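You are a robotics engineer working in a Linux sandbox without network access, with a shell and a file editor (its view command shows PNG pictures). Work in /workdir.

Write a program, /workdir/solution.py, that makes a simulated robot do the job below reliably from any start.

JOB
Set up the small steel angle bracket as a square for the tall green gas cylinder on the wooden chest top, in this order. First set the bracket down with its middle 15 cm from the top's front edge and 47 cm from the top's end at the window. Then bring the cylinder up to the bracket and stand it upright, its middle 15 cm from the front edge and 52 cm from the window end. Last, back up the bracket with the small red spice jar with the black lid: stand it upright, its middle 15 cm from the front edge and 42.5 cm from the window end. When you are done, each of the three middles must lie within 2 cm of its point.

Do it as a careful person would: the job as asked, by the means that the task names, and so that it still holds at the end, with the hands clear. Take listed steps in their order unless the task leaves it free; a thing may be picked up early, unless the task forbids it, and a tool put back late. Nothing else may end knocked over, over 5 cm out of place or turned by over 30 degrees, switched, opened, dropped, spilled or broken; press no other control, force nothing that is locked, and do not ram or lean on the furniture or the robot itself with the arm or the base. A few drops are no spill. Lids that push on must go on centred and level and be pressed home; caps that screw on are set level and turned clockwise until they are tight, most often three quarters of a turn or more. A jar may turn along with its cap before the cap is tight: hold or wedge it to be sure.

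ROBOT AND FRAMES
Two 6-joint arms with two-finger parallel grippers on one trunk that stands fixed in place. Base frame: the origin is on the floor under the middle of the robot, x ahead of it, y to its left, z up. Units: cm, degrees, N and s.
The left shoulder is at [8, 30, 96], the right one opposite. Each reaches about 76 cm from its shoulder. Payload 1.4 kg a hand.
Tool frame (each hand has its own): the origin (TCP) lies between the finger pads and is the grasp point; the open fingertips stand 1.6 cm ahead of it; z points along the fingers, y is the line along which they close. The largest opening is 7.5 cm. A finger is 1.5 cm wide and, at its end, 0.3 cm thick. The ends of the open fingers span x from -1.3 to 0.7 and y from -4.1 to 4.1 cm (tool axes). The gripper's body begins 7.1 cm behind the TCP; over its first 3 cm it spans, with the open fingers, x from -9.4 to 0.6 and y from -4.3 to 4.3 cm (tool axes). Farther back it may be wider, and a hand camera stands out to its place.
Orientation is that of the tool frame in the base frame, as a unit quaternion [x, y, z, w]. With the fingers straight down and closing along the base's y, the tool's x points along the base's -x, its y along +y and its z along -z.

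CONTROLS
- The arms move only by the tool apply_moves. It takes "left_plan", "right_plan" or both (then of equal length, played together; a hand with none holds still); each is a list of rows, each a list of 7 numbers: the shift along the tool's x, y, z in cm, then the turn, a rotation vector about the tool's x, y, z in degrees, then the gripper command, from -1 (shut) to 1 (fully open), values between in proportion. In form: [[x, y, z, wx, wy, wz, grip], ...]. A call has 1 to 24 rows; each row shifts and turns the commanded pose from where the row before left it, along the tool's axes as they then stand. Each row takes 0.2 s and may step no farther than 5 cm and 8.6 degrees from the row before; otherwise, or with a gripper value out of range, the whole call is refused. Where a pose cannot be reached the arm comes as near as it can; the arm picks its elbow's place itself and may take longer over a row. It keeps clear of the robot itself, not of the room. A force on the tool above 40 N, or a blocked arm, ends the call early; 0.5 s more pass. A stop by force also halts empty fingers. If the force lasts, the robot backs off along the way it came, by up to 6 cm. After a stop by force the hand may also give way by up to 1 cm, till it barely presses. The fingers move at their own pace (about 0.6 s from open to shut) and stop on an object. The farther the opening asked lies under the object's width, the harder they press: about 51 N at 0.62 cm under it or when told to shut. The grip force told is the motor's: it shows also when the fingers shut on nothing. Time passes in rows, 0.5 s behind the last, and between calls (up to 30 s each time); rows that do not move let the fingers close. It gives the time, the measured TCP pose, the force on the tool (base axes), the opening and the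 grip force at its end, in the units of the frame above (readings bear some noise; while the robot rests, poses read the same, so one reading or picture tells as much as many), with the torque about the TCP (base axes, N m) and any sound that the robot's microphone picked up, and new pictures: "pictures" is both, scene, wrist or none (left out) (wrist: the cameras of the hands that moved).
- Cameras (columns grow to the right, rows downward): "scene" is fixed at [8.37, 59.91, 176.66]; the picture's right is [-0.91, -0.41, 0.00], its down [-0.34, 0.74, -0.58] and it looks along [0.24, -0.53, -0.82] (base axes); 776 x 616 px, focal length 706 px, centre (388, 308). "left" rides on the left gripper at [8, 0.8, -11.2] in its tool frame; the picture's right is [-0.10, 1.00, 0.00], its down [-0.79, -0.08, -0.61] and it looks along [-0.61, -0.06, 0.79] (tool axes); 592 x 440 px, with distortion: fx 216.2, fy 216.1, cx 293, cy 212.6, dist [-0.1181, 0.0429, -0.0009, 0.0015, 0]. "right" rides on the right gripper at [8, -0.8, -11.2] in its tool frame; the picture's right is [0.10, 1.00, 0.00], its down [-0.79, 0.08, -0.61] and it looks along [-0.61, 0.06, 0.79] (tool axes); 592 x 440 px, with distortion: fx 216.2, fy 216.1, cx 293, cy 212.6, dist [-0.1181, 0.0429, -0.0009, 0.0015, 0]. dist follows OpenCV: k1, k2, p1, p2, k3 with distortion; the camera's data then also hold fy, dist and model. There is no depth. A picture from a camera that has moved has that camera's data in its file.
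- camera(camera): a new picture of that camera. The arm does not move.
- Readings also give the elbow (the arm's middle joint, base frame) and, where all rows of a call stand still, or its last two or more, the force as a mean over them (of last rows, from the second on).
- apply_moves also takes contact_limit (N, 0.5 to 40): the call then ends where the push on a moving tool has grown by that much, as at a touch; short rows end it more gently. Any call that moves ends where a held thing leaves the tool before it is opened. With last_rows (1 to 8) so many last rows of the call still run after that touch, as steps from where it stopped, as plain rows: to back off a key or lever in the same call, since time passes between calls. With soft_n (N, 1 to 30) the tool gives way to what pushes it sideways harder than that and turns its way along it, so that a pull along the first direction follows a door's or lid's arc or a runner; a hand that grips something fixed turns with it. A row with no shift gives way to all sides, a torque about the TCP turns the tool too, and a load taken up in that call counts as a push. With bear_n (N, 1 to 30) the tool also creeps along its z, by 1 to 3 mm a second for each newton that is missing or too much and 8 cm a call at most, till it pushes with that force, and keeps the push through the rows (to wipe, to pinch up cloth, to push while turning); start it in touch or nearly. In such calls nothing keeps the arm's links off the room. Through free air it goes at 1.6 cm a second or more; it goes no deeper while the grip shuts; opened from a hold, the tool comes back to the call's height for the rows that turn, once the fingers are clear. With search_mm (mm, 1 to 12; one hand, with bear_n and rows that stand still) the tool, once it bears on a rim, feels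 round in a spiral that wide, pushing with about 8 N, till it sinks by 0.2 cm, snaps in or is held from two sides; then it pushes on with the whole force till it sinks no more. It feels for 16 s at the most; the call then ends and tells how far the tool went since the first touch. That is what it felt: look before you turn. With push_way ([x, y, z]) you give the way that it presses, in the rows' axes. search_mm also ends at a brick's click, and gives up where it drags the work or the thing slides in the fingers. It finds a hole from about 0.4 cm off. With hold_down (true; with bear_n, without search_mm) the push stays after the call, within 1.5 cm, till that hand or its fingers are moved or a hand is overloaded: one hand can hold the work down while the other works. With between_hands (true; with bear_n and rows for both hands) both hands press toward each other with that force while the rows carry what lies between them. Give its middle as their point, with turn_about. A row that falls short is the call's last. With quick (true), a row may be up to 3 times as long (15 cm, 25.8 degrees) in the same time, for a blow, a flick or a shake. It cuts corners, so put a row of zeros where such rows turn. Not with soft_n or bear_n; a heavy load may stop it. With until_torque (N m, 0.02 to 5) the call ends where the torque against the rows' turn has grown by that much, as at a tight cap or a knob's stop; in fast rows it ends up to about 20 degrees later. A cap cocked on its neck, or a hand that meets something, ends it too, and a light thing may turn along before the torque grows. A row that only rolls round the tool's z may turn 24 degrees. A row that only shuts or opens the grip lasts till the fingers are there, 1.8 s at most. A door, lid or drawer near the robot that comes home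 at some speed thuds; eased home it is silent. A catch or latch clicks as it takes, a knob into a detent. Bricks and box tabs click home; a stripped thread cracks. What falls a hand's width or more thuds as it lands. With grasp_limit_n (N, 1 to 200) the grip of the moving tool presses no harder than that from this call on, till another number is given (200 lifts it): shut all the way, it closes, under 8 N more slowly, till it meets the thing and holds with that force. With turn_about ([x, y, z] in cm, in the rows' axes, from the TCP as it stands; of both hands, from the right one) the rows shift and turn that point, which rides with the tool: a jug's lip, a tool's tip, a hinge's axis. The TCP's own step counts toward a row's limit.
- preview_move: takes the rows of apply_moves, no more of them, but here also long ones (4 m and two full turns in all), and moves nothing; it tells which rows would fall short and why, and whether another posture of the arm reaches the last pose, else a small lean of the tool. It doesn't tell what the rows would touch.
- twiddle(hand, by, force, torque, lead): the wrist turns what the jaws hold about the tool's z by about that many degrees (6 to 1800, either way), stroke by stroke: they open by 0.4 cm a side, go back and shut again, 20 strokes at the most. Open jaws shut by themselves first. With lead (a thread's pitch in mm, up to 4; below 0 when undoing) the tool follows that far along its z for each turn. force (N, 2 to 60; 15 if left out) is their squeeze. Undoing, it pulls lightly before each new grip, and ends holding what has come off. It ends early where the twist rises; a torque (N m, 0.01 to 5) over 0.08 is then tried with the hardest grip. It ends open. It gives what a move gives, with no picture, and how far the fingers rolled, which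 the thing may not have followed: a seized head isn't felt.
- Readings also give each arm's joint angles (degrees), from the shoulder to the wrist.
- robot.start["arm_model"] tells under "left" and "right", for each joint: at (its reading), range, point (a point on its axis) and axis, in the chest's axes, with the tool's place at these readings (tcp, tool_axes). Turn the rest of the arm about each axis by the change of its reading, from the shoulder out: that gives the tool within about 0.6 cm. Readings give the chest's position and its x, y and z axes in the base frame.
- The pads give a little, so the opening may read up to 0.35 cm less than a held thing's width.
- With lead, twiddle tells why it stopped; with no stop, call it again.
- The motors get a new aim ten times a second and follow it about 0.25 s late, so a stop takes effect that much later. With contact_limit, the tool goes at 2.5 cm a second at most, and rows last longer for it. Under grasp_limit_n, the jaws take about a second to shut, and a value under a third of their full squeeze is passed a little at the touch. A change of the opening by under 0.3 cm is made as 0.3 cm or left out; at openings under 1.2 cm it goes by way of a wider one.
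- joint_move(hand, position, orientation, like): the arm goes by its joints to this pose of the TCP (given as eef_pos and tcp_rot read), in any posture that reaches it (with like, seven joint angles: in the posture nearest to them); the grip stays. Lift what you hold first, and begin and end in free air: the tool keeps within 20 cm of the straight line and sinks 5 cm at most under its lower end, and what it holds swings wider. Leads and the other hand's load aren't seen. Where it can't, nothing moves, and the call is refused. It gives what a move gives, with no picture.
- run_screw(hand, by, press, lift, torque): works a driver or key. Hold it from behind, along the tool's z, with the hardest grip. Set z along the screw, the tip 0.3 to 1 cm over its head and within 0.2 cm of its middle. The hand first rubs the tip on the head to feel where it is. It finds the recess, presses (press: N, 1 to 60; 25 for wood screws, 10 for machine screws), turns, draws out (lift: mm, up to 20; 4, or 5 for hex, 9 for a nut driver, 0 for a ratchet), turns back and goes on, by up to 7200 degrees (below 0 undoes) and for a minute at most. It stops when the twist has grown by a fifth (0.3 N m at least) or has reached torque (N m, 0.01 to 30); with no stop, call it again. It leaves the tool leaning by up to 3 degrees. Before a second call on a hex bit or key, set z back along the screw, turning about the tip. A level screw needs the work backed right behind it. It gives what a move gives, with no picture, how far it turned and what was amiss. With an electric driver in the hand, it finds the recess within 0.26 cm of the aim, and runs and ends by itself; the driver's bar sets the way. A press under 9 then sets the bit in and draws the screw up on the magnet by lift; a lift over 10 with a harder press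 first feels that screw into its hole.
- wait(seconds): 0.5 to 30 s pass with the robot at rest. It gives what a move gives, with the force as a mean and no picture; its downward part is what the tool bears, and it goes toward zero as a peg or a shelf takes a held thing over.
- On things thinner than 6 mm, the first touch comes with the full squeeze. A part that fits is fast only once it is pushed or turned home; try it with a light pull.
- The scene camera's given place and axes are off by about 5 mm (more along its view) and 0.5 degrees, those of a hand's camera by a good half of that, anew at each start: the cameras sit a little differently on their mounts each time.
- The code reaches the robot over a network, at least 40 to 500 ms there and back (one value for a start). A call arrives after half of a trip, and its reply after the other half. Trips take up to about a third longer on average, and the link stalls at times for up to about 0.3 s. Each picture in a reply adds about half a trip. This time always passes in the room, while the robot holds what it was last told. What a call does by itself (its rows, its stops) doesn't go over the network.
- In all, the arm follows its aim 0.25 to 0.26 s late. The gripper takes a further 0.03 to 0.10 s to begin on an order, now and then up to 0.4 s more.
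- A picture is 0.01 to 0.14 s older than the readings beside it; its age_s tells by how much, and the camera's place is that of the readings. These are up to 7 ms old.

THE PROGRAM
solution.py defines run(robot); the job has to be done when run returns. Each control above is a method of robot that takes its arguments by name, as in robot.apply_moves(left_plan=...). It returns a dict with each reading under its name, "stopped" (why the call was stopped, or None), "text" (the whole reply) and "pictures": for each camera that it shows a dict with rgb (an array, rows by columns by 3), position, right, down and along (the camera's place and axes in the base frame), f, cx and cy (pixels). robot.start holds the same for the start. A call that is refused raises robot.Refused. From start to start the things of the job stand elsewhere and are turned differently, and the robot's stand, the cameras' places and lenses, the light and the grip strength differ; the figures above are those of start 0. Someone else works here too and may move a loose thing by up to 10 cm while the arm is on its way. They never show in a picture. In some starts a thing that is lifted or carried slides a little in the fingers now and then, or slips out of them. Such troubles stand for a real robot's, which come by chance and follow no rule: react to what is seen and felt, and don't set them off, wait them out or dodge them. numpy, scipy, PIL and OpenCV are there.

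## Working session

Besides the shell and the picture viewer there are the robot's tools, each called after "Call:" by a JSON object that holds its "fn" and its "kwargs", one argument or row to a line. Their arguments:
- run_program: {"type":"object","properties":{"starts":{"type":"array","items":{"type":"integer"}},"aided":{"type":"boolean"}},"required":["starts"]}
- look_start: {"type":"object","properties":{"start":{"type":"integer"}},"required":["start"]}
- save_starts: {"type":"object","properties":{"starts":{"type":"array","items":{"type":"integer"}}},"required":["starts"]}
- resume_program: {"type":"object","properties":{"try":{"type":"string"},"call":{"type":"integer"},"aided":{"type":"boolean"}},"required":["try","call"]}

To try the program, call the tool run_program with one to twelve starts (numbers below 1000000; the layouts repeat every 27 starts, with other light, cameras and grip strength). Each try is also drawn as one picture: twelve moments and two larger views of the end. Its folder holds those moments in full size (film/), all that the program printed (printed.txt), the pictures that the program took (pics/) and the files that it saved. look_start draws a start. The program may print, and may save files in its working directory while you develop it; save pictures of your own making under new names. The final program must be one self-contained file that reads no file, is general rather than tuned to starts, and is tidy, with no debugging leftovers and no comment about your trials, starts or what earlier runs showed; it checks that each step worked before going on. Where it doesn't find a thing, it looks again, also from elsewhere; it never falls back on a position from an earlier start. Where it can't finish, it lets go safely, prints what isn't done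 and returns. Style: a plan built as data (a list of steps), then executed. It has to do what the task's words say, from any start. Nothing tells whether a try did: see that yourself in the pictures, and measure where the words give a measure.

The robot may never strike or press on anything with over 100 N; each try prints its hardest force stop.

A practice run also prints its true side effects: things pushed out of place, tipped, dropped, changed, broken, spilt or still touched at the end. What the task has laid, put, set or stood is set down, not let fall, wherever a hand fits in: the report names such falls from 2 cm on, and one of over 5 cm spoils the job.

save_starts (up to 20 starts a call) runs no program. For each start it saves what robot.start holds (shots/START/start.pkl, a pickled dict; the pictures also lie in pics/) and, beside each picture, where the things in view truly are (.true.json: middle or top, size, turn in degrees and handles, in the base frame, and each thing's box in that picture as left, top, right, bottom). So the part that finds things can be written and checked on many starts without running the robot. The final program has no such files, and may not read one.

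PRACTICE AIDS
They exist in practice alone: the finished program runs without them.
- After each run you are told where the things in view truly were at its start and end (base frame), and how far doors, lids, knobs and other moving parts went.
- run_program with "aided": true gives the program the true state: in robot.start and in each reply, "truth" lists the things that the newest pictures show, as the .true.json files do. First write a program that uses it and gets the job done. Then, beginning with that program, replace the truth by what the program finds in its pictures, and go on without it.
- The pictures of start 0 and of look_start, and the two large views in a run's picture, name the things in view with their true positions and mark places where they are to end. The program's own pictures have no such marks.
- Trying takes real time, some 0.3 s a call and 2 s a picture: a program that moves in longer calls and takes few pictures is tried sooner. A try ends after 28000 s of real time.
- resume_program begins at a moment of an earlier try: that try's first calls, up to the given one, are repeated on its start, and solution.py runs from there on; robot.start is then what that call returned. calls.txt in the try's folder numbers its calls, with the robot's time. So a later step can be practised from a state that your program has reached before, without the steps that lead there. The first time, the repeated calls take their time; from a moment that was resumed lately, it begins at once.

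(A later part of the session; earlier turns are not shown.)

Call:
{"fn": "run_program", "kwargs": {
  "starts": [114,108,110,111,113,116,117,118,119,120,121,122],
  "aided": true
}}

```text
start 114: the program ran to its end; ended at 120 s after 71 calls; force stops 0; side effects: none; picture: runs/014_start114/film.png
truly, at the start (base frame, cm): angle bracket middle [43.6, -16.5, 90.0], turned 74.0 degrees; canning chest top top [50.0, -5.0, 88.5], turned -90.0 degrees; soda gas cylinder middle [49.4, 8.3, 98.2], turned -96.0 degrees; paprika jar middle [45.2, -23.9, 92.2], turned -1.0 degrees; spare wooden knob middle [41.1, 23.0, 89.8], turned 90.0 degrees; left canning chest top drawer middle [43.3, 20.0, 69.3], slid to 0.0 (shut 0.0, open 17.5); right canning chest top drawer middle [43.3, -30.0, 69.3], slid to 0.0 (shut 0.0, open 17.5)
truly, at the end (base frame, cm): angle bracket middle [47.7, -8.8, 90.0], turned 90.0 degrees; canning chest top top [50.0, -5.0, 88.5], turned -90.0 degrees; soda gas cylinder middle [48.0, -3.6, 98.2], turned -108.0 degrees; paprika jar middle [48.3, -13.3, 92.2], turned 27.0 degrees; spare wooden knob middle [41.1, 23.0, 89.8], turned 90.0 degrees; right canning chest top drawer middle [43.3, -30.0, 69.3], slid to 0.0 (shut 0.0, open 17.5); left canning chest top drawer middle [43.3, 20.0, 69.3], slid to 0.0 (shut 0.0, open 17.5)
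truly, parts that move: left canning chest top drawer slides from 0 (shut) to 175 (open) mm: 0 at the start, 0 to 0 on the way, 0 at the end; right canning chest top drawer slides from 0 (shut) to 175 (open) mm: 0 at the start, 0 to 0 on the way, 0 at the end
Done: the bracket, the cylinder and the jar stand at their points.

start 108: the program ran to its end; ended at 129 s after 71 calls; force stops 0; side effects: none; picture: runs/014_start108/film.png
truly, at the start (base frame, cm): angle bracket middle [42.0, -10.2, 90.0], turned 90.0 degrees; canning chest top top [50.0, 0.0, 88.5], turned -90.0 degrees; soda gas cylinder middle [44.1, 12.8, 98.2], turned -96.0 degrees; paprika jar middle [44.7, -17.5, 92.2], turned -19.0 degrees; spare wooden knob middle [43.0, 29.8, 89.8], turned 90.0 degrees; right canning chest top drawer middle [43.3, -25.0, 69.3], slid to 0.0 (shut 0.0, open 17.5); left canning chest top drawer middle [43.3, 25.0, 69.3], slid to 0.0 (shut 0.0, open 17.5)
truly, at the end (base frame, cm): angle bracket middle [47.9, -4.1, 90.0], turned 90.0 degrees; canning chest top top [50.0, 0.0, 88.5], turned -90.0 degrees; soda gas cylinder middle [48.0, 0.9, 98.2], turned -107.0 degrees; paprika jar middle [48.2, -8.6, 92.2], turned -9.0 degrees; spare wooden knob middle [43.0, 29.8, 89.8], turned 90.0 degrees; left canning chest top drawer middle [43.3, 25.0, 69.3], slid to 0.0 (shut 0.0, open 17.5); right canning chest top drawer middle [43.3, -25.0, 69.3], slid to 0.0 (shut 0.0, open 17.5)
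truly, parts that move: right canning chest top drawer slides from 0 (shut) to 175 (open) mm: 0 at the start, 0 to 0 on the way, 0 at the end; left canning chest top drawer slides from 0 (shut) to 175 (open) mm: 0 at the start, 0 to 0 on the way, 0 at the end
Done: the bracket, the cylinder and the jar stand at their points.

start 110: the program ran to its end; ended at 125 s after 71 calls; force stops 0; side effects: none; picture: runs/014_start110/film.png
truly, at the start (base frame, cm): angle bracket middle [42.0, -9.1, 90.0], turned -10.0 degrees; canning chest top top [50.0, 5.0, 88.5], turned -90.0 degrees; soda gas cylinder middle [44.9, 24.3, 98.2], turned -172.0 degrees; paprika jar middle [44.7, -15.5, 92.2], turned 163.0 degrees; spare wooden knob middle [40.7, 33.0, 89.8], turned 90.0 degrees; right canning chest top drawer middle [43.3, -20.0, 69.3], slid to 0.0 (shut 0.0, open 17.5); left canning chest top drawer middle [43.3, 30.0, 69.3], slid to 0.0 (shut 0.0, open 17.5)
truly, at the end (base frame, cm): angle bracket middle [48.3, 1.3, 90.0], turned 0.0 degrees; canning chest top top [50.0, 5.0, 88.5], turned -90.0 degrees; soda gas cylinder middle [48.0, 6.0, 98.2], turned 167.0 degrees; paprika jar middle [48.2, -3.2, 92.2], turned 175.0 degrees; spare wooden knob middle [40.7, 33.0, 89.8], turned 90.0 degrees; left canning chest top drawer middle [43.3, 30.0, 69.3], slid to 0.0 (shut 0.0, open 17.5); right canning chest top drawer middle [43.3, -20.0, 69.3], slid to 0.0 (shut 0.0, open 17.5)
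truly, parts that move: right canning chest top drawer slides from 0 (shut) to 175 (open) mm: 0 at the start, 0 to 0 on the way, 0 at the end; left canning chest top drawer slides from 0 (shut) to 175 (open) mm: 0 at the start, 0 to 0 on the way, 0 at the end
Done: the bracket, the cylinder and the jar stand at their points.

start 111: the program ran to its end; ended at 183 s after 83 calls; force stops 0; side effects: none; picture: runs/014_start111/film.png
truly, at the start (base frame, cm): angle bracket middle [45.5, -14.6, 90.0], turned -167.0 degrees; canning chest top top [55.0, 0.0, 88.5], turned -90.0 degrees; soda gas cylinder middle [52.0, 12.9, 98.2], turned 9.0 degrees; paprika jar middle [49.3, -22.6, 92.2], turned 179.0 degrees; spare wooden knob middle [48.0, 29.6, 89.8], turned 90.0 degrees; right canning chest top drawer middle [48.3, -25.0, 69.3], slid to 0.0 (shut 0.0, open 17.5); left canning chest top drawer middle [48.3, 25.0, 69.3], slid to 0.0 (shut 0.0, open 17.5)
truly, at the end (base frame, cm): angle bracket middle [53.0, -3.7, 90.0], turned 179.0 degrees; canning chest top top [55.0, 0.0, 88.5], turned -90.0 degrees; soda gas cylinder middle [52.8, 0.8, 98.2], turned -3.0 degrees; paprika jar middle [53.2, -8.4, 92.2], turned -145.0 degrees; spare wooden knob middle [48.0, 29.6, 89.8], turned 90.0 degrees; right canning chest top drawer middle [48.3, -25.0, 69.3], slid to 0.0 (shut 0.0, open 17.5); left canning chest top drawer middle [48.3, 25.0, 69.3], slid to 0.0 (shut 0.0, open 17.5)
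truly, parts that move: right canning chest top drawer slides from 0 (shut) to 175 (open) mm: 0 at the start, 0 to 0 on the way, 0 at the end; left canning chest top drawer slides from 0 (shut) to 175 (open) mm: 0 at the start, 0 to 0 on the way, 0 at the end
Trying again: the angle bracket is not where it was.
Done: the bracket, the cylinder and the jar stand at their points.

start 113: the program ran to its end; ended at 160 s after 73 calls; force stops 0; side effects: none; picture: runs/014_start113/film.png
truly, at the start (base frame, cm): angle bracket middle [51.1, -15.6, 90.0], turned 32.0 degrees; canning chest top top [60.0, -5.0, 88.5], turned -90.0 degrees; soda gas cylinder middle [55.6, 10.4, 98.2], turned 88.0 degrees; paprika jar middle [55.1, -23.3, 92.2], turned -171.0 degrees; spare wooden knob middle [55.0, 23.0, 89.8], turned 90.0 degrees; right canning chest top drawer middle [53.3, -30.0, 69.3], slid to 0.0 (shut 0.0, open 17.5); left canning chest top drawer middle [53.3, 20.0, 69.3], slid to 0.0 (shut 0.0, open 17.5)
truly, at the end (base frame, cm): angle bracket middle [58.3, -8.9, 90.0], turned 2.0 degrees; soda gas cylinder middle [58.2, -4.4, 98.2], turned 77.0 degrees; paprika jar middle [58.2, -13.4, 92.2], turned -145.0 degrees; spare wooden knob middle [55.0, 23.0, 89.8], turned 90.0 degrees; right canning chest top drawer middle [53.3, -30.0, 69.3], slid to 0.0 (shut 0.0, open 17.5)
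truly, parts that move: right canning chest top drawer slides from 0 (shut) to 175 (open) mm: 0 at the start, 0 to 0 on the way, 0 at the end; left canning chest top drawer slides from 0 (shut) to 175 (open) mm: 0 at the start, 0 to 0 on the way, 0 at the end
Done: the bracket, the cylinder and the jar stand at their points.

start 116: the program ran to its end; ended at 135 s after 73 calls; force stops 0; side effects: none; picture: runs/014_start116/film.png
truly, at the start (base frame, cm): angle bracket middle [48.5, -14.1, 90.0], turned -15.0 degrees; canning chest top top [55.0, 0.0, 88.5], turned -90.0 degrees; soda gas cylinder middle [54.6, 13.8, 98.2], turned -6.0 degrees; paprika jar middle [50.7, -19.9, 92.2], turned -98.0 degrees; spare wooden knob middle [46.0, 28.0, 89.8], turned 90.0 degrees; right canning chest top drawer middle [48.3, -25.0, 69.3], slid to 0.0 (shut 0.0, open 17.5); left canning chest top drawer middle [48.3, 25.0, 69.3], slid to 0.0 (shut 0.0, open 17.5)
truly, at the end (base frame, cm): angle bracket middle [53.2, -3.8, 90.0], turned 0.0 degrees; canning chest top top [55.0, 0.0, 88.5], turned -90.0 degrees; soda gas cylinder middle [53.1, 0.7, 98.2], turned -20.0 degrees; paprika jar middle [53.2, -8.2, 92.2], turned -71.0 degrees; spare wooden knob middle [46.0, 28.0, 89.8], turned 90.0 degrees; left canning chest top drawer middle [48.3, 25.0, 69.3], slid to 0.0 (shut 0.0, open 17.5); right canning chest top drawer middle [48.3, -25.0, 69.3], slid to 0.0 (shut 0.0, open 17.5)
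truly, parts that move: right canning chest top drawer slides from 0 (shut) to 175 (open) mm: 0 at the start, 0 to 0 on the way, 0 at the end; left canning chest top drawer slides from 0 (shut) to 175 (open) mm: 0 at the start, 0 to 0 on the way, 0 at the end
Done: the bracket, the cylinder and the jar stand at their points.

start 117: the program ran to its end; ended at 175 s after 87 calls; force stops 0; side effects: none; picture: runs/014_start117/film.png
truly, at the start (base frame, cm): angle bracket middle [41.4, -6.3, 90.0], turned -87.0 degrees; canning chest top top [50.0, 5.0, 88.5], turned -90.0 degrees; soda gas cylinder middle [45.9, 21.7, 98.2], turned 85.0 degrees; paprika jar middle [43.3, -12.5, 92.2], turned 102.0 degrees; spare wooden knob middle [44.8, 33.0, 89.8], turned 90.0 degrees; left canning chest top drawer middle [43.3, 30.0, 69.3], slid to 0.0 (shut 0.0, open 17.5); right canning chest top drawer middle [43.3, -20.0, 69.3], slid to 0.0 (shut 0.0, open 17.5)
truly, at the end (base frame, cm): angle bracket middle [47.9, 1.1, 90.0], turned -90.0 degrees; canning chest top top [50.0, 5.0, 88.5], turned -90.0 degrees; soda gas cylinder middle [48.1, 6.4, 98.2], turned 83.0 degrees; paprika jar middle [48.4, -3.4, 92.2], turned 111.0 degrees; spare wooden knob middle [44.8, 33.0, 89.8], turned 90.0 degrees; left canning chest top drawer middle [43.3, 30.0, 69.3], slid to 0.0 (shut 0.0, open 17.5); right canning chest top drawer middle [43.3, -20.0, 69.3], slid to 0.0 (shut 0.0, open 17.5)
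truly, parts that move: left canning chest top drawer slides from 0 (shut) to 175 (open) mm: 0 at the start, 0 to 0 on the way, 0 at the end; right canning chest top drawer slides from 0 (shut) to 175 (open) mm: 0 at the start, 0 to 0 on the way, 0 at the end
Trying again: the left hand was stopped: stopped in row 7 (left hand): the held thing left the tool; the commanded pose is now the measured one.
Done: the bracket, the cylinder and the jar stand at their points.

start 118: the program ran to its end; ended at 139 s after 73 calls; force stops 0; side effects: none; picture: runs/014_start118/film.png
truly, at the start (base frame, cm): angle bracket middle [43.1, -19.4, 90.0], turned -97.0 degrees; canning chest top top [50.0, -5.0, 88.5], turned -90.0 degrees; soda gas cylinder middle [46.4, 13.1, 98.2], turned 100.0 degrees; paprika jar middle [44.9, -26.5, 92.2], turned -87.0 degrees; spare wooden knob middle [43.0, 21.4, 89.8], turned 90.0 degrees; left canning chest top drawer middle [43.3, 20.0, 69.3], slid to 0.0 (shut 0.0, open 17.5); right canning chest top drawer middle [43.3, -30.0, 69.3], slid to 0.0 (shut 0.0, open 17.5)
truly, at the end (base frame, cm): angle bracket middle [47.7, -8.6, 90.0], turned -90.0 degrees; canning chest top top [50.0, -5.0, 88.5], turned -90.0 degrees; soda gas cylinder middle [48.1, -3.5, 98.2], turned 83.0 degrees; paprika jar middle [48.3, -13.1, 92.2], turned -70.0 degrees; spare wooden knob middle [43.0, 21.4, 89.8], turned 90.0 degrees; right canning chest top drawer middle [43.3, -30.0, 69.3], slid to 0.0 (shut 0.0, open 17.5); left canning chest top drawer middle [43.3, 20.0, 69.3], slid to 0.0 (shut 0.0, open 17.5)
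truly, parts that move: left canning chest top drawer slides from 0 (shut) to 175 (open) mm: 0 at the start, 0 to 0 on the way, 0 at the end; right canning chest top drawer slides from 0 (shut) to 175 (open) mm: 0 at the start, 0 to 0 on the way, 0 at the end
Done: the bracket, the cylinder and the jar stand at their points.

start 119: the program ran to its end; ended at 147 s after 71 calls; force stops 0; side effects: none; picture: runs/014_start119/film.png
truly, at the start (base frame, cm): angle bracket middle [39.4, -9.7, 90.0], turned -12.0 degrees; canning chest top top [50.0, 5.0, 88.5], turned -90.0 degrees; soda gas cylinder middle [44.8, 26.6, 98.2], turned 89.0 degrees; paprika jar middle [42.8, -16.0, 92.2], turned 90.0 degrees; spare wooden knob middle [40.8, 33.0, 89.8], turned 90.0 degrees; right canning chest top drawer middle [43.3, -20.0, 69.3], slid to 0.0 (shut 0.0, open 17.5); left canning chest top drawer middle [43.3, 30.0, 69.3], slid to 0.0 (shut 0.0, open 17.5)
truly, at the end (base frame, cm): angle bracket middle [48.3, 1.0, 90.0], turned 3.0 degrees; canning chest top top [50.0, 5.0, 88.5], turned -90.0 degrees; soda gas cylinder middle [48.2, 5.7, 98.2], turned 62.0 degrees; paprika jar middle [48.3, -3.1, 92.2], turned 101.0 degrees; spare wooden knob middle [40.8, 33.0, 89.8], turned 90.0 degrees; left canning chest top drawer middle [43.3, 30.0, 69.3], slid to 0.0 (shut 0.0, open 17.5); right canning chest top drawer middle [43.3, -20.0, 69.3], slid to 0.0 (shut 0.0, open 17.5)
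truly, parts that move: right canning chest top drawer slides from 0 (shut) to 175 (open) mm: 0 at the start, 0 to 0 on the way, 0 at the end; left canning chest top drawer slides from 0 (shut) to 175 (open) mm: 0 at the start, 0 to 0 on the way, 0 at the end
Done: the bracket, the cylinder and the jar stand at their points.

start 120: the program ran to its end; ended at 234 s after 124 calls; force stops 0; side effects: none; picture: runs/014_start120/film.png
truly, at the start (base frame, cm): angle bracket middle [49.1, -13.6, 90.0], turned 0.0 degrees; canning chest top top [55.0, 0.0, 88.5], turned -90.0 degrees; soda gas cylinder middle [50.1, 21.5, 98.2], turned 1.0 degrees; paprika jar middle [48.0, -22.9, 92.2], turned 68.0 degrees; spare wooden knob middle [48.0, 28.0, 89.8], turned 90.0 degrees; right canning chest top drawer middle [48.3, -25.0, 69.3], slid to 0.0 (shut 0.0, open 17.5); left canning chest top drawer middle [48.3, 25.0, 69.3], slid to 0.0 (shut 0.0, open 17.5)
truly, at the end (base frame, cm): angle bracket middle [56.1, -20.6, 90.0], turned 6.0 degrees; canning chest top top [55.0, 0.0, 88.5], turned -90.0 degrees; soda gas cylinder middle [50.1, 21.5, 98.2], turned 1.0 degrees; paprika jar middle [48.0, -22.9, 92.2], turned 68.0 degrees; spare wooden knob middle [48.0, 28.0, 89.8], turned 90.0 degrees; left canning chest top drawer middle [48.3, 25.0, 69.3], slid to 0.0 (shut 0.0, open 17.5); right canning chest top drawer middle [48.3, -25.0, 69.3], slid to 0.0 (shut 0.0, open 17.5)
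truly, parts that move: right canning chest top drawer slides from 0 (shut) to 175 (open) mm: 0 at the start, 0 to 0 on the way, 0 at the end; left canning chest top drawer slides from 0 (shut) to 175 (open) mm: 0 at the start, 0 to 0 on the way, 0 at the end
Trying again: the angle bracket is not where it was.
Trying again: the angle bracket is out of sight.
Trying again: the angle bracket is out of sight.
Trying again: the angle bracket is out of sight.
Trying again: the angle bracket is out of sight.
Trying again: the angle bracket is out of sight.
Trying again: the angle bracket is out of sight.
Trying again: the angle bracket is out of sight.
Trying again: the angle bracket is out of sight.
Trying again: the angle bracket is out of sight.
Trying again: the angle bracket is out of sight.
Trying again: the angle bracket is out of sight.
Not done: the angle bracket at 15 cm from the front edge and 47 cm from the window end.
Not done: the gas cylinder at 15 cm from the front edge and 52 cm from the window end.
Not done: the spice jar at 15 cm from the front edge and 42.5 cm from the window end.

start 121: the program ran to its end; ended at 136 s after 71 calls; force stops 0; side effects: none; picture: runs/014_start121/film.png
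truly, at the start (base frame, cm): angle bracket middle [48.6, -16.7, 90.0], turned 10.0 degrees; canning chest top top [55.0, -5.0, 88.5], turned -90.0 degrees; soda gas cylinder middle [50.1, 15.2, 98.2], turned 86.0 degrees; paprika jar middle [48.4, -25.4, 92.2], turned -174.0 degrees; spare wooden knob middle [48.0, 24.7, 89.8], turned 90.0 degrees; right canning chest top drawer middle [48.3, -30.0, 69.3], slid to 0.0 (shut 0.0, open 17.5); left canning chest top drawer middle [48.3, 20.0, 69.3], slid to 0.0 (shut 0.0, open 17.5)
truly, at the end (base frame, cm): angle bracket middle [53.0, -8.9, 90.0], turned 0.0 degrees; canning chest top top [55.0, -5.0, 88.5], turned -90.0 degrees; soda gas cylinder middle [53.1, -4.2, 98.2], turned 67.0 degrees; paprika jar middle [53.2, -13.2, 92.2], turned -161.0 degrees; spare wooden knob middle [48.0, 24.7, 89.8], turned 90.0 degrees; right canning chest top drawer middle [48.3, -30.0, 69.3], slid to 0.0 (shut 0.0, open 17.5); left canning chest top drawer middle [48.3, 20.0, 69.3], slid to 0.0 (shut 0.0, open 17.5)
truly, parts that move: right canning chest top drawer slides from 0 (shut) to 175 (open) mm: 0 at the start, 0 to 0 on the way, 0 at the end; left canning chest top drawer slides from 0 (shut) to 175 (open) mm: 0 at the start, 0 to 0 on the way, 0 at the end
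Done: the bracket, the cylinder and the jar stand at their points.

start 122: the program ran to its end; ended at 156 s after 88 calls; force stops 0; side effects: none; picture: runs/014_start122/film.png
truly, at the start (base frame, cm): angle bracket middle [39.8, -7.0, 90.0], turned 90.0 degrees; canning chest top top [50.0, 5.0, 88.5], turned -90.0 degrees; soda gas cylinder middle [44.8, 26.3, 98.2], turned -79.0 degrees; paprika jar middle [43.9, -17.6, 92.2], turned 84.0 degrees; spare wooden knob middle [40.8, 33.0, 89.8], turned 90.0 degrees; right canning chest top drawer middle [43.3, -20.0, 69.3], slid to 0.0 (shut 0.0, open 17.5); left canning chest top drawer middle [43.3, 30.0, 69.3], slid to 0.0 (shut 0.0, open 17.5)
truly, at the end (base frame, cm): angle bracket middle [47.8, 1.0, 90.0], turned 90.0 degrees; canning chest top top [50.0, 5.0, 88.5], turned -90.0 degrees; soda gas cylinder middle [47.9, 6.5, 98.2], turned -103.0 degrees; paprika jar middle [48.3, -3.3, 92.2], turned 89.0 degrees; spare wooden knob middle [40.8, 33.0, 89.8], turned 90.0 degrees; left canning chest top drawer middle [43.3, 30.0, 69.3], slid to 0.0 (shut 0.0, open 17.5); right canning chest top drawer middle [43.3, -20.0, 69.3], slid to 0.0 (shut 0.0, open 17.5)
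truly, parts that move: right canning chest top drawer slides from 0 (shut) to 175 (open) mm: 0 at the start, 0 to 0 on the way, 0 at the end; left canning chest top drawer slides from 0 (shut) to 175 (open) mm: 0 at the start, 0 to 0 on the way, 0 at the end
Trying again: the spice jar is not where it was.
Done: the bracket, the cylinder and the jar stand at their points.
```

```bash
cd /workdir/dev; export OMP_NUM_THREADS=1 OPENBLAS_NUM_THREADS=1; cut -c1-230 ../runs/014_start120/trace.txt | sed -n 8,75p; grep -B6 -A14 "left the tool" ../runs/014_start117/trace.txt | cut -c1-230
```

```text
#6 t8.2 survey.look r n1 p[21.93, -31.83, 102.05] F[2.2, 0.6, 1.5] w7.49 g0.0  
      lerr[-0.32 -0.15 -0.19][1.95 1.60 -0.11] rerr[-0.17 -0.67 0.28][0.54 -1.17 -2.17]
      cyli e[-0.03 0.01 0.00] @[50.1, 21.5, 98.2] jar e[-0.06 -0.09 0.05] @[48.0, -22.9, 92.2] brac e[0.02 -0.04 0.00] y3 @[49.1, -13.6, 90.0] knob e[-0.08 -0.29 0.00]
#7 t11.6 approach.set_opening r n4 p[21.84, -31.83, 102.06] F[1.1, 1.6, 1.4] w3.79 g0.1  
#8 t14.5 move.follow r n11 p[42.26, -14.71, 97.84] F[-6.0, -3.7, -2.8] w3.79 g0.0  
#9 t15.3 approach.look r n1 p[42.29, -14.69, 97.86] F[-3.6, -2.5, -2.3] w3.79 g0.0  
      rerr[-0.25 -0.43 0.33][1.10 -1.29 -2.20]
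      cyli e[-0.04 0.03 0.00] @[50.1, 21.5, 98.2] jar e[-0.07 -0.11 0.05] @[48.0, -22.9, 92.2] brac e[-0.03 -0.01 0.00] y1 @[49.1, -13.6, 90.0]
#10 t17.2 move.follow r n5 p[44.58, -13.5, 94.7] F[0.8, -0.5, 1.2] w3.79 g0.0  
#11 t18.0 approach.look r n1 p[44.65, -13.46, 94.75] F[-0.4, -0.9, 0.0] w3.79 g0.1  
      rerr[-0.23 -0.46 0.23][1.10 -1.26 -2.19]
      cyli e[-0.04 0.03 0.00] @[50.1, 21.5, 98.2] jar e[-0.11 -0.07 0.05] @[48.0, -22.9, 92.2] brac e[0.14 -0.14 0.00] y1 @[56.1, -20.6, 90.0]
#12 t21.6 move.follow r n10 p[39.47, -13.45, 102.33] F[0.1, -1.6, -2.6] w3.79 g0.1  
#13 t24.5 move.follow r n11 p[22.48, -31.3, 101.97] F[1.0, 2.0, 1.9] w3.79 g0.1  
#14 t25.3 survey.look l n1 p[21.79, 32.19, 102.02] F[1.2, -0.9, 0.4] w7.49 g0.0  
#14 t25.3 survey.look r n1 p[22.47, -31.31, 101.97] F[1.2, 1.7, 1.4] w3.79 g0.1  
      lerr[-0.34 -0.14 -0.17][1.92 1.61 -0.16] rerr[-0.26 -0.58 0.28][0.44 -1.18 -2.16]
      cyli e[-0.04 0.03 0.00] @[50.1, 21.5, 98.2] jar e[-0.10 -0.04 0.05] @[48.0, -22.9, 92.2] brac e[0.02 -0.14 0.00] y0 @[56.1, -20.6, 90.0] knob e[-0.08 -0.29 0.00]
#15 t27.3 approach.set_opening r n4 p[22.47, -31.31, 101.96] F[1.3, 1.9, 1.4] w3.79 g0.2  
#16 t30.6 move.follow r n13 p[50.32, -21.55, 98.89] F[-9.4, -2.6, -3.8] w3.79 g0.0  
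#17 t31.4 approach.look r n1 p[50.33, -21.54, 98.9] F[-5.1, -1.6, -2.1] w3.79 g0.0  
      rerr[-0.20 -0.58 0.25][0.59 -1.29 -2.33]
      cyli e[-0.04 0.03 0.00] @[50.1, 21.5, 98.2] jar e[-0.07 -0.10 0.05] @[48.0, -22.9, 92.2] brac e[-0.05 -0.15 0.00] y0 @[56.1, -20.6, 90.0]
#18 t33.4 move.follow r n5 p[52.31, -21.14, 95.3] F[-0.2, -1.0, 2.2] w3.79 g0.1  
#19 t34.2 approach.look r n1 p[52.31, -21.16, 95.3] F[0.3, -0.9, 0.1] w3.79 g0.0  
      rerr[-0.22 -0.58 0.22][0.58 -1.23 -2.31]
      cyli e[-0.04 0.03 0.00] @[50.1, 21.5, 98.2] jar e[-0.11 -0.05 0.05] @[48.0, -22.9, 92.2] brac e[-0.05 -0.15 0.00] y0 @[56.1, -20.6, 90.0]
#20 t36.3 move.follow r n6 p[54.12, -21.18, 90.11] F[0.2, 0.8, -0.3] w3.79 g0.0  
#21 t37.2 approach.look r n1 p[54.11, -21.15, 90.1] F[-3.9, -0.1, 1.0] w3.79 g0.2  
      rerr[-0.19 -0.50 0.20][0.57 -1.33 -2.01]
      cyli e[-0.04 0.03 0.00] @[50.1, 21.5, 98.2] jar e[-0.11 -0.03 0.05] @[48.0, -22.9, 92.2] brac? e[-0.05 -0.15 0.00] y0 @[56.1, -20.6, 90.0]
#22 t40.1 move.follow r n10 p[50.59, -21.5, 97.6] F[-2.8, -2.0, -3.3] w3.79 g0.1  
#23 t43.6 move.follow r n14 p[22.2, -31.54, 101.97] F[2.5, 2.6, 3.4] w3.79 g0.0  
#24 t44.4 survey.look l n1 p[21.77, 32.2, 101.99] F[0.1, -0.7, -0.5] w7.49 g0.1  
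#24 t44.4 survey.look r n1 p[22.2, -31.54, 101.98] F[1.1, 0.2, 1.4] w3.79 g0.2  
      lerr[-0.32 -0.12 -0.19][1.92 1.60 -0.13] rerr[-0.22 -0.57 0.32][0.49 -1.35 -2.15]
      cyli e[-0.04 0.03 0.00] @[50.1, 21.5, 98.2] jar e[-0.11 -0.03 0.05] @[48.0, -22.9, 92.2] brac e[-0.04 -0.13 0.00] y-0 @[56.1, -20.6, 90.0] knob e[-0.08 -0.29 0.00]
#25 t46.4 approach.set_opening r n4 p[22.19, -31.54, 101.97] F[1.6, 1.5, 2.1] w3.79 g0.0  
#26 t49.7 move.follow r n13 p[50.49, -21.2, 99.18] F[-10.0, -3.0, -4.6] w3.79 g0.1  
#27 t50.5 approach.look r n1 p[50.51, -21.21, 99.21] F[-4.6, -1.6, -2.1] w3.79 g0.0  
      rerr[-0.21 -0.59 0.26][0.62 -1.29 -2.31]
      cyli e[-0.04 0.03 0.00] @[50.1, 21.5, 98.2] jar e[-0.05 -0.12 0.05] @[48.0, -22.9, 92.2] brac e[-0.09 -0.15 0.00] y-1 @[56.1, -20.6, 90.0]
#28 t52.4 move.follow r n5 p[52.19, -21.09, 95.03] F[-2.5, -1.0, 0.1] w3.79 g0.1  
#29 t53.3 approach.look r n1 p[52.18, -21.09, 95.03] F[-0.4, -0.1, 1.3] w3.79 g0.1  
      rerr[-0.16 -0.51 0.25][0.61 -1.43 -2.00]
      cyli e[-0.04 0.03 0.00] @[50.1, 21.5, 98.2] jar e[-0.09 -0.21 0.05] @[48.0, -22.9, 92.2] brac e[-0.05 -0.18 0.00] y-0 @[56.1, -20.6, 90.0]
#30 t55.2 move.follow r n5 p[54.03, -21.01, 90.07] F[-7.1, -0.4, -1.2] w3.79 g0.1  
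#31 t56.1 approach.look r n1 p[54.1, -21.02, 90.15] F[-6.8, -1.3, -1.1] w3.79 g0.0  
      rerr[-0.17 -0.55 0.23][0.46 -1.38 -2.05]
      cyli e[-0.04 0.03 0.00] @[50.1, 21.5, 98.2] jar e[-0.12 -0.05 0.05] @[48.0, -22.9, 92.2] brac? e[-0.05 -0.18 0.00] y-0 @[56.1, -20.6, 90.0]
#32 t59.0 move.follow r n10 p[50.94, -21.24, 97.95] F[6.4, 0.9, 0.2] w3.79 g0.1  
#33 t62.5 move.follow r n14 p[22.3, -31.4, 101.97] F[1.7, 1.3, 2.2] w3.79 g0.1  
#34 t63.3 survey.look l n1 p[21.75, 32.2, 101.97] F[0.5, -1.1, 0.8] w7.49 g0.1  
#34 t63.3 survey.look r n1 p[22.3, -31.4, 101.97] F[1.1, 3.1, 1.6] w3.79 g0.0  
      lerr[-0.31 -0.12 -0.18][1.91 1.54 -0.21] rerr[-0.25 -0.58 0.30][0.47 -1.23 -2.20]
      cyli e[-0.04 0.03 0.00] @[50.1, 21.5, 98.2] jar e[-0.11 -0.03 0.05] @[48.0, -22.9, 92.2] brac e[-0.03 -0.14 0.00] y-1 @[56.1, -20.6, 90.0] knob e[-0.08 -0.29 0.00]
#35 t65.3 approach.set_opening r n4 p[22.25, -31.43, 101.96] F[1.2, 0.9, 1.0] w3.79 g0.1  
#36 t68.6 move.follow r n13 p[50.12, -21.33, 99.31] F[-8.3, -1.9, -4.2] w3.79 g0.0  
#37 t69.4 approach.look r n1 p[50.13, -21.33, 99.32] F[-6.0, -1.7, -2.2] w3.79 g0.1  
      rerr[-0.20 -0.56 0.29][0.66 -1.34 -2.30]
      cyli e[-0.04 0.02 0.00] @[50.1, 21.5, 98.2] jar e[-0.07 -0.08 0.05] @[48.0, -22.9, 92.2] brac e[-0.06 -0.15 0.00] y-1 @[56.1, -20.6, 90.0]
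#38 t71.4 move.follow r n5 p[52.35, -21.11, 95.0] F[-2.1, -1.1, 0.5] w3.79 g0.0  
#39 t72.2 approach.look r n1 p[52.35, -21.11, 95.0] F[-2.4, -0.5, 1.0] w3.79 g0.1  
      rerr[-0.21 -0.52 0.22][0.60 -1.28 -2.08]
      cyli e[-0.04 0.02 0.00] @[50.1, 21.5, 98.2] jar e[-0.07 -0.20 0.05] @[48.0, -22.9, 92.2] brac e[-0.05 -0.15 0.00] y-0 @[56.1, -20.6, 90.0]
#40 t74.2 move.follow r n5 p[54.32, -20.93, 90.37] F[4.2, 1.4, 2.5] w3.79 g0.0  
#41 t75.0 approach.look r n1 p[54.31, -20.93, 90.36] F[-1.2, 0.7, 1.6] w3.79 g0.0  
      rerr[-0.17 -0.50 0.24][0.56 -1.37 -1.95]
      cyli e[-0.10 0.06 0.00] @[45.9, 21.7, 98.2] jar e[-0.13 -0.06 0.05] @[43.3, -12.5, 92.2] brac e[-0.02 -0.12 0.00] y2 @[47.9, 1.1, 90.0]
#35 t68.8 grip.set_opening l n4 p[47.12, 21.82, 99.0] F[-1.9, -0.4, 0.8] w5.7 g51.8  
#36 t71.2 move.follow l n8 p[47.15, 21.67, 100.2] F[-1.6, 0.9, -10.7] w5.7 g51.2  
#37 t72.2 check_hold.look l n1 p[47.16, 21.69, 100.21] F[0.8, 0.3, -8.7] w5.7 g50.8  
      lerr[-1.22 -0.39 0.94][-1.00 -2.59 -0.65] hold[1.78 -0.00 0.58] lean0.4 under1.10
      cyli* e[-0.11 0.00 0.02] TILT1 @[45.9, 21.7, 99.3] jar e[-0.13 -0.06 0.05] @[43.3, -12.5, 92.2] brac e[-0.04 -0.03 0.00] y3 @[47.9, 1.1, 90.0]
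#38 t74.9 move.follow l n16 p[49.6, 18.71, 104.89] F[0.6, 0.9, -0.5] w1.34 g51.3 stopped in row 7 (left hand): the held thing left the tool; the commanded pose is now the measured one 
#39 t76.3 let_go.follow l n3 p[49.65, 18.89, 104.89] F[0.1, -0.3, 0.5] w1.32 g51.2  
#40 t78.5 let_go.set_opening l n4 p[49.64, 18.9, 104.87] F[0.5, 0.7, 0.5] w7.28 g0.1  
#41 t81.3 move.follow l n10 p[41.56, 20.97, 108.06] F[3.2, -0.1, 0.8] w7.28 g0.1  
#42 t84.2 move.follow l n10 p[22.53, 31.99, 101.42] F[0.8, -2.3, 0.2] w7.28 g0.0  
#43 t85.2 survey.look l n1 p[22.53, 32.0, 101.42] F[0.9, -2.5, 0.7] w7.28 g0.2  
#43 t85.2 survey.look r n1 p[22.85, -32.06, 102.97] F[-0.5, 0.0, 0.3] w1.76 g0.1  
      lerr[-0.52 -0.06 0.69][-0.43 -3.72 0.02] rerr[-0.71 -0.16 -0.80][-2.29 4.51 -0.34]
      cyli e[-0.14 -0.01 0.00] @[46.0, 20.3, 98.2] jar e[-0.13 -0.06 0.05] @[43.3, -12.5, 92.2] brac e[-0.08 0.01 0.00] y1 @[47.9, 1.1, 90.0] knob e[-0.09 -0.20 0.00]
#44 t87.8 approach.set_opening l n4 p[22.52, 32.0, 101.41] F[0.4, -1.2, 0.9] w7.28 g0.1  
#45 t90.4 move.follow l n8 p[39.82, 24.12, 102.83] F[2.5, 0.4, 3.7] w7.28 g0.0  
#46 t91.4 approach.look l n1 p[39.81, 24.09, 102.75] F[1.1, 0.8, 2.1] w7.28 g0.0  
      lerr[-1.06 -0.22 1.13][-0.79 -3.17 -0.35]
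      cyli e[0.02 -0.11 0.00] @[46.0, 20.3, 98.2] jar e[-0.13 -0.06 0.05] @[43.3, -12.5, 92.2] brac e[-0.09 -0.07 0.00] y2 @[47.9, 1.1, 90.0]
#47 t93.7 move.follow l n5 p[43.27, 22.07, 101.45] F[-1.6, 1.6, -0.7] w7.28 g0.0  
```

```bash
cd /workdir/dev; ls; ls src; wc -l src/*; ls ../runs | tail -20
```

```text
build.py
cache.py
common.py
crops.py
devlog.py
e1.py
e2.py
e3.py
e4.py
e5.py
e6.py
e7.py
e8.py
e9.py
ed.py
errmodel.py
ex1.py
ex2.py
ex3.py
ex4.py
ex5.py
exlib.py
fit0.py
fitdims.pkl
fitdims.py
grip0.py
kin.py
lag.py
montage.py
replay.py
sol.py
src
src_bak_0640
t1.py
t2.py
t3.py
t4.py
t5.py
t6.py
t7.py
1_shapes.py
2_arm.py
3_view.py
4_sight.py
5_plan.py
6_work.py
  206 src/1_shapes.py
  157 src/2_arm.py
  214 src/3_view.py
  222 src/4_sight.py
  170 src/5_plan.py
  280 src/6_work.py
 1249 total
011_start8
012_start108
012_start109
012_start112
012_start114
012_start115
012_start5
013_start114
014_start108
014_start110
014_start111
014_start113
014_start114
014_start116
014_start117
014_start118
014_start119
014_start120
014_start121
014_start122
```

```bash
cd /workdir/dev; cat src/6_work.py
```

```text
# ---------------------------------------------------------------- the work

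@dataclass(frozen=True)
class Step:
    """Stand a thing with its middle so far from the top's front edge and its window end."""
    shape: Shape
    from_front: float
    from_window: float


PLAN = [
    Step(BRACKET, from_front=15, from_window=47),
    Step(CYLINDER, from_front=15, from_window=52),
    Step(JAR, from_front=15, from_window=42.5),
]
TOLERANCE = 1.4
MOST_MOVES = 12

OUTWARD = {"left": 1, "right": -1}
LOOKOUTS = (("right", 40, 15), ("left", 62, -15), ("right", 22, 0), ("left", 80, 0))
FREE_PACE, NEAR_PACE, HELD_PACE = 2.5, 1.0, 0.5   # cm a row


def rest_pose(side, spread=32):
    """Where a hand waits, clear of the top and out of the scene camera's way."""
    return tool_pose((22, OUTWARD[side] * spread, 102), -OUTWARD[side] * 10, 28)


class Worker:
    """Moves the hands, looks, and checks each move."""

    def __init__(self, robot):
        self.robot = robot
        self.arms = {side: Arm(side, robot.start) for side in OUTWARD}
        self.sight = Sight(self.arms)
        self.planner = Planner(self.sight)
        self.engaged = None   # the Grasp whose fingers are at a thing
        self.resting = set()

    # ------------------------------------------------------------ single moves

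    def send(self, plans, **options):
        try:
            reply = self.robot.apply_moves(**{f"{arm.side}_plan": rows for arm, rows in plans.items()},
                                           **options)
        except self.robot.Refused as refusal:
            raise Trouble(f"a move was refused: {refusal}") from refusal
        for arm in self.arms.values():
            arm.read(reply)
        if reply["stopped"]:
            for arm in plans:
                arm.reset_command()
        return reply

    def hold_still(self, arms, rows=1, **options):
        return self.send({arm: [[0.0] * 6 + [arm.grip]] * rows for arm in arms}, **options)

    def set_opening(self, arm, opening):
        arm.grip = float(np.clip(2 * opening / FULL_OPENING - 1, -1, 1))
        self.hold_still([arm], rows=4)

    def follow(self, arm, commands):
        """Sends joint commands as rows of tool steps."""
        self.resting.discard(arm)
        for first in range(0, len(commands), 24):
            part = commands[first:first + 24]
            poses = [arm.chain(joints)[0] for joints in [arm.command, *part]]
            steps = [inverse(before) @ after for before, after in zip(poses, poses[1:])]
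            rows = [[*step[:3, 3].tolist(), *turn_of(step).tolist(), arm.grip] for step in steps]
            stopped = self.send({arm: rows})["stopped"]
            if stopped:
                raise Trouble(f"the {arm.side} hand was stopped: {stopped}")
            arm.command = part[-1]

    def move(self, arm, waypoints, pace, load=0.0):
        """Takes the tool through true poses in straight lines; it bears the load at the end."""
        self.follow(arm, arm.commands(through(arm.pose, waypoints, pace, 2 * pace), load))

    def travel(self, arm, pose):
        """Takes an empty hand to a pose, around whatever is in the way."""
        way = self.planner.route(arm, arm.pose, pose, arm.opening)
        if way is None:
            raise Trouble(f"the {arm.side} hand has no free way")
        self.move(arm, way, FREE_PACE)

    def rest(self, *arms):
        for arm in arms:
            if arm not in self.resting:
                self.travel(arm, rest_pose(arm.side))
                self.resting.add(arm)

    # ------------------------------------------------------------ looking

    def look(self, *arms):
        pictures = self.hold_still(arms, pictures="both")["pictures"]
        overview = len(self.resting) == len(self.arms)
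        self.sight.look(pictures, (CYLINDER, JAR, BRACKET, KNOB) if overview else (CYLINDER, JAR, BRACKET))

    def prepare(self):
        """Draws the hands back, finds the top and fits the cameras."""
        for arm in self.arms.values():
            self.move(arm, [nudged(arm.pose, (-4, 0, 9), (0, -8, 0))], FREE_PACE)
        for spread in (32, 42, 24):
            for arm in self.arms.values():
                self.move(arm, [rest_pose(arm.side, spread)], FREE_PACE)
            pictures = self.hold_still(self.arms.values(), pictures="both")["pictures"]
            if self.sight.find_top(pictures["scene"]):
                break
        else:
            raise Trouble("the chest top is not in sight")
        for side in self.arms:
            self.sight.fit_mount(side, pictures[side])
        self.resting.update(self.arms.values())

    def survey(self, shapes):
        """Looks for the things from the rest poses, and from nearer while one is missing."""
        self.rest(*self.arms.values())
        self.look(*self.arms.values())
        missing = set(shapes) - self.sight.seen
        for side, from_window, heading in LOOKOUTS:
            arm = self.arms[side]
            lookout = tool_pose((*self.sight.top.point(2, from_window), TOP_Z + 15), heading, 45)
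            if missing and self.planner.entry(arm, None, lookout, arm.opening) > 2:
                self.travel(arm, lookout)
                self.look(arm)
                missing -= self.sight.seen
                self.rest(arm)
        if missing:
            raise Trouble("not in sight: " + ", ".join(shape.name for shape in missing))

    # ------------------------------------------------------------ handling

    def approach(self, arm, shape, grasp):
        """Closes in on a thing by stages, with a look before each."""
        aim = self.sight.poses[shape]
        self.set_opening(arm, grasp.opening)
        self.travel(arm, backed(grasp.tool(aim), STAND_OFF))
        for distance in (5.0, 0, 0, 0, 0):
            self.look(arm)
            if shape not in self.sight.seen:
                raise Trouble(f"the {shape.name} is out of sight")
            shift, turn = apart(aim, self.sight.poses[shape])
            if shift > 1.2 or turn > 25:
                raise Trouble(f"the {shape.name} is not where it was")
            tool = backed(grasp.tool(self.sight.poses[shape]), distance)
            if distance == 0 and apart(arm.pose, tool)[0] < 0.3:
                return
            self.engaged = grasp
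            self.move(arm, [tool], NEAR_PACE)
        raise Trouble(f"the {arm.side} hand does not settle at the {shape.name}")

    def grip(self, arm, shape, grasp):
        offset = (inverse(arm.pose) @ self.sight.poses[shape] - grasp.hold)[:3, 3]
        self.set_opening(arm, 0)
        if not grasp.fits(arm.opening):
            raise Trouble(f"the fingers missed the {shape.name}")
        arm.held, arm.hold = shape, nudged(grasp.hold, offset * (1, 0, 1))

    def check_hold(self, arm, grasp):
        """Looks at the held thing; gives the grasp as it is now."""
        self.look(arm)
        if not grasp.fits(arm.opening):
            raise Trouble(f"the {arm.held.name} has left the fingers")
        return replace(grasp, hold=arm.hold)

    def carry(self, arm, shape, grasp, spot):
        """Lifts the held thing a little and brings it over the spot; gives its pose there."""
        self.move(arm, [raised(arm.pose, CARRY_HEIGHT)], HELD_PACE, shape.weight)
        for _ in range(14):
            now = self.check_hold(arm, grasp)
            here, end = self.sight.poses[shape], self.planner.landing(shape, now, spot)
            if end is None:
                raise Trouble(f"there is no room for the {shape.name}")
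            if np.linalg.norm((here - end)[:2, 3]) < 0.5 and apart(here, end)[1] < 5:
                return end
            way = self.planner.carry_route(shape, now, below(shape, here), end)
            if way is None:
                raise Trouble(f"there is no free way for the {shape.name}")
            lifted = raised(now.tool(below(shape, here)), CARRY_HEIGHT)
            low = underside(shape, here) < CARRY_HEIGHT / 2
            self.move(arm, [lifted if low else between(lifted, way[0], 9, 40)[0]], HELD_PACE, shape.weight)
        raise Trouble(f"the {shape.name} does not settle over its spot")

    def set_down(self, arm, grasp, end):
        """Lowers the held thing until it is seen on the top or the top stops it."""
        for _ in range(4):
            height = arm.reading[2, 3]
            self.move(arm, [raised(end @ inverse(arm.hold), -0.2)], HELD_PACE)
            self.check_hold(arm, grasp)
            if underside(arm.held, self.sight.poses[arm.held]) < 0.3 or arm.reading[2, 3] > height - 0.2:
                break
        self.part_with(arm)

    def part_with(self, arm):
        """From now on the held thing counts as standing under the hand."""
        self.sight.poses[arm.held], arm.held = below(arm.held, arm.pose @ arm.hold), None

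    def let_go(self):
        """Opens the fingers that are at a thing, with the thing on the top, and draws them out."""
        grasp = self.engaged
        if grasp is None:
            return
        arm = self.arms[grasp.side]
        if arm.held and grasp.fits(arm.opening):
            self.set_down(arm, grasp, below(arm.held, arm.pose @ arm.hold))
        elif arm.held:
            self.part_with(arm)
        if arm.grip == -1:
            self.follow(arm, arm.relax())
            self.set_opening(arm, max(arm.opening, grasp.width) + RELEASE_PLAY)
        self.engaged = None
        self.move(arm, [backed(arm.pose, STAND_OFF)], NEAR_PACE)

    def bring(self, shape, spot, grasp):
        arm = self.arms[grasp.side]
        self.approach(arm, shape, grasp)
        self.grip(arm, shape, grasp)
        self.set_down(arm, grasp, self.carry(arm, shape, grasp, spot))

    # ------------------------------------------------------------ the plan

    def goal(self, step):
        return self.sight.top.point(step.from_front, step.from_window)

    def miss(self, step):
        """How far a step's thing was last seen from its point."""
        return np.linalg.norm(self.sight.poses[step.shape][:2, 3] - self.goal(step))

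    def advance(self, plan, step):
        """Does a step, or else clears away a later thing that forestalls or blocks it.

        Tells whether it was the step itself.
        """
        later = plan[plan.index(step) + 1:]
        early = [other.shape for other in reversed(later) if self.miss(other) < 2 * TOLERANCE]
        moves = [] if early else [(step.shape, self.goal(step))]
        ends = np.array([self.goal(step), self.sight.poses[step.shape][:2, 3]])

        def nearness(shape):
            return np.linalg.norm(ends - self.sight.poses[shape][:2, 3], axis=1).min()

        for shape in early or sorted((other.shape for other in later), key=nearness):
            moves += [(shape, spot) for spot in self.planner.spots_aside(shape, map(self.goal, plan))]
        for shape, spot in moves:
            grasp = self.planner.grasp(shape, spot)
            if grasp:
                self.bring(shape, spot, grasp)
                return shape is step.shape
        raise Trouble(f"the {step.shape.name} cannot be brought to its point")

    def execute(self, plan):
        """Works through the plan, checking all that is done after each move; gives the open steps."""
        self.prepare()
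        done, undone = [], plan
        for count in range(MOST_MOVES + 3):
            try:
                self.let_go()
                self.survey([step.shape for step in plan])
                done = list(itertools.takewhile(lambda step: self.miss(step) <= TOLERANCE, done))
                undone = plan[len(done):]
                if not undone or count >= MOST_MOVES:
                    break
                if self.advance(plan, undone[0]):
                    done.append(undone[0])
            except (Trouble, ValueError) as trouble:
                print(f"Trying again: {trouble}.")
        return undone


def run(robot):
    try:
        undone = Worker(robot).execute(PLAN)
    except Trouble as trouble:
        print(f"Stopping: {trouble}.")
        undone = PLAN
    for step in undone:
        print(f"Not done: the {step.shape.name} at {step.from_front} cm from the front edge "
              f"and {step.from_window} cm from the window end.")
    if not undone:
        print("Done: the bracket, the cylinder and the jar stand at their points.")
```

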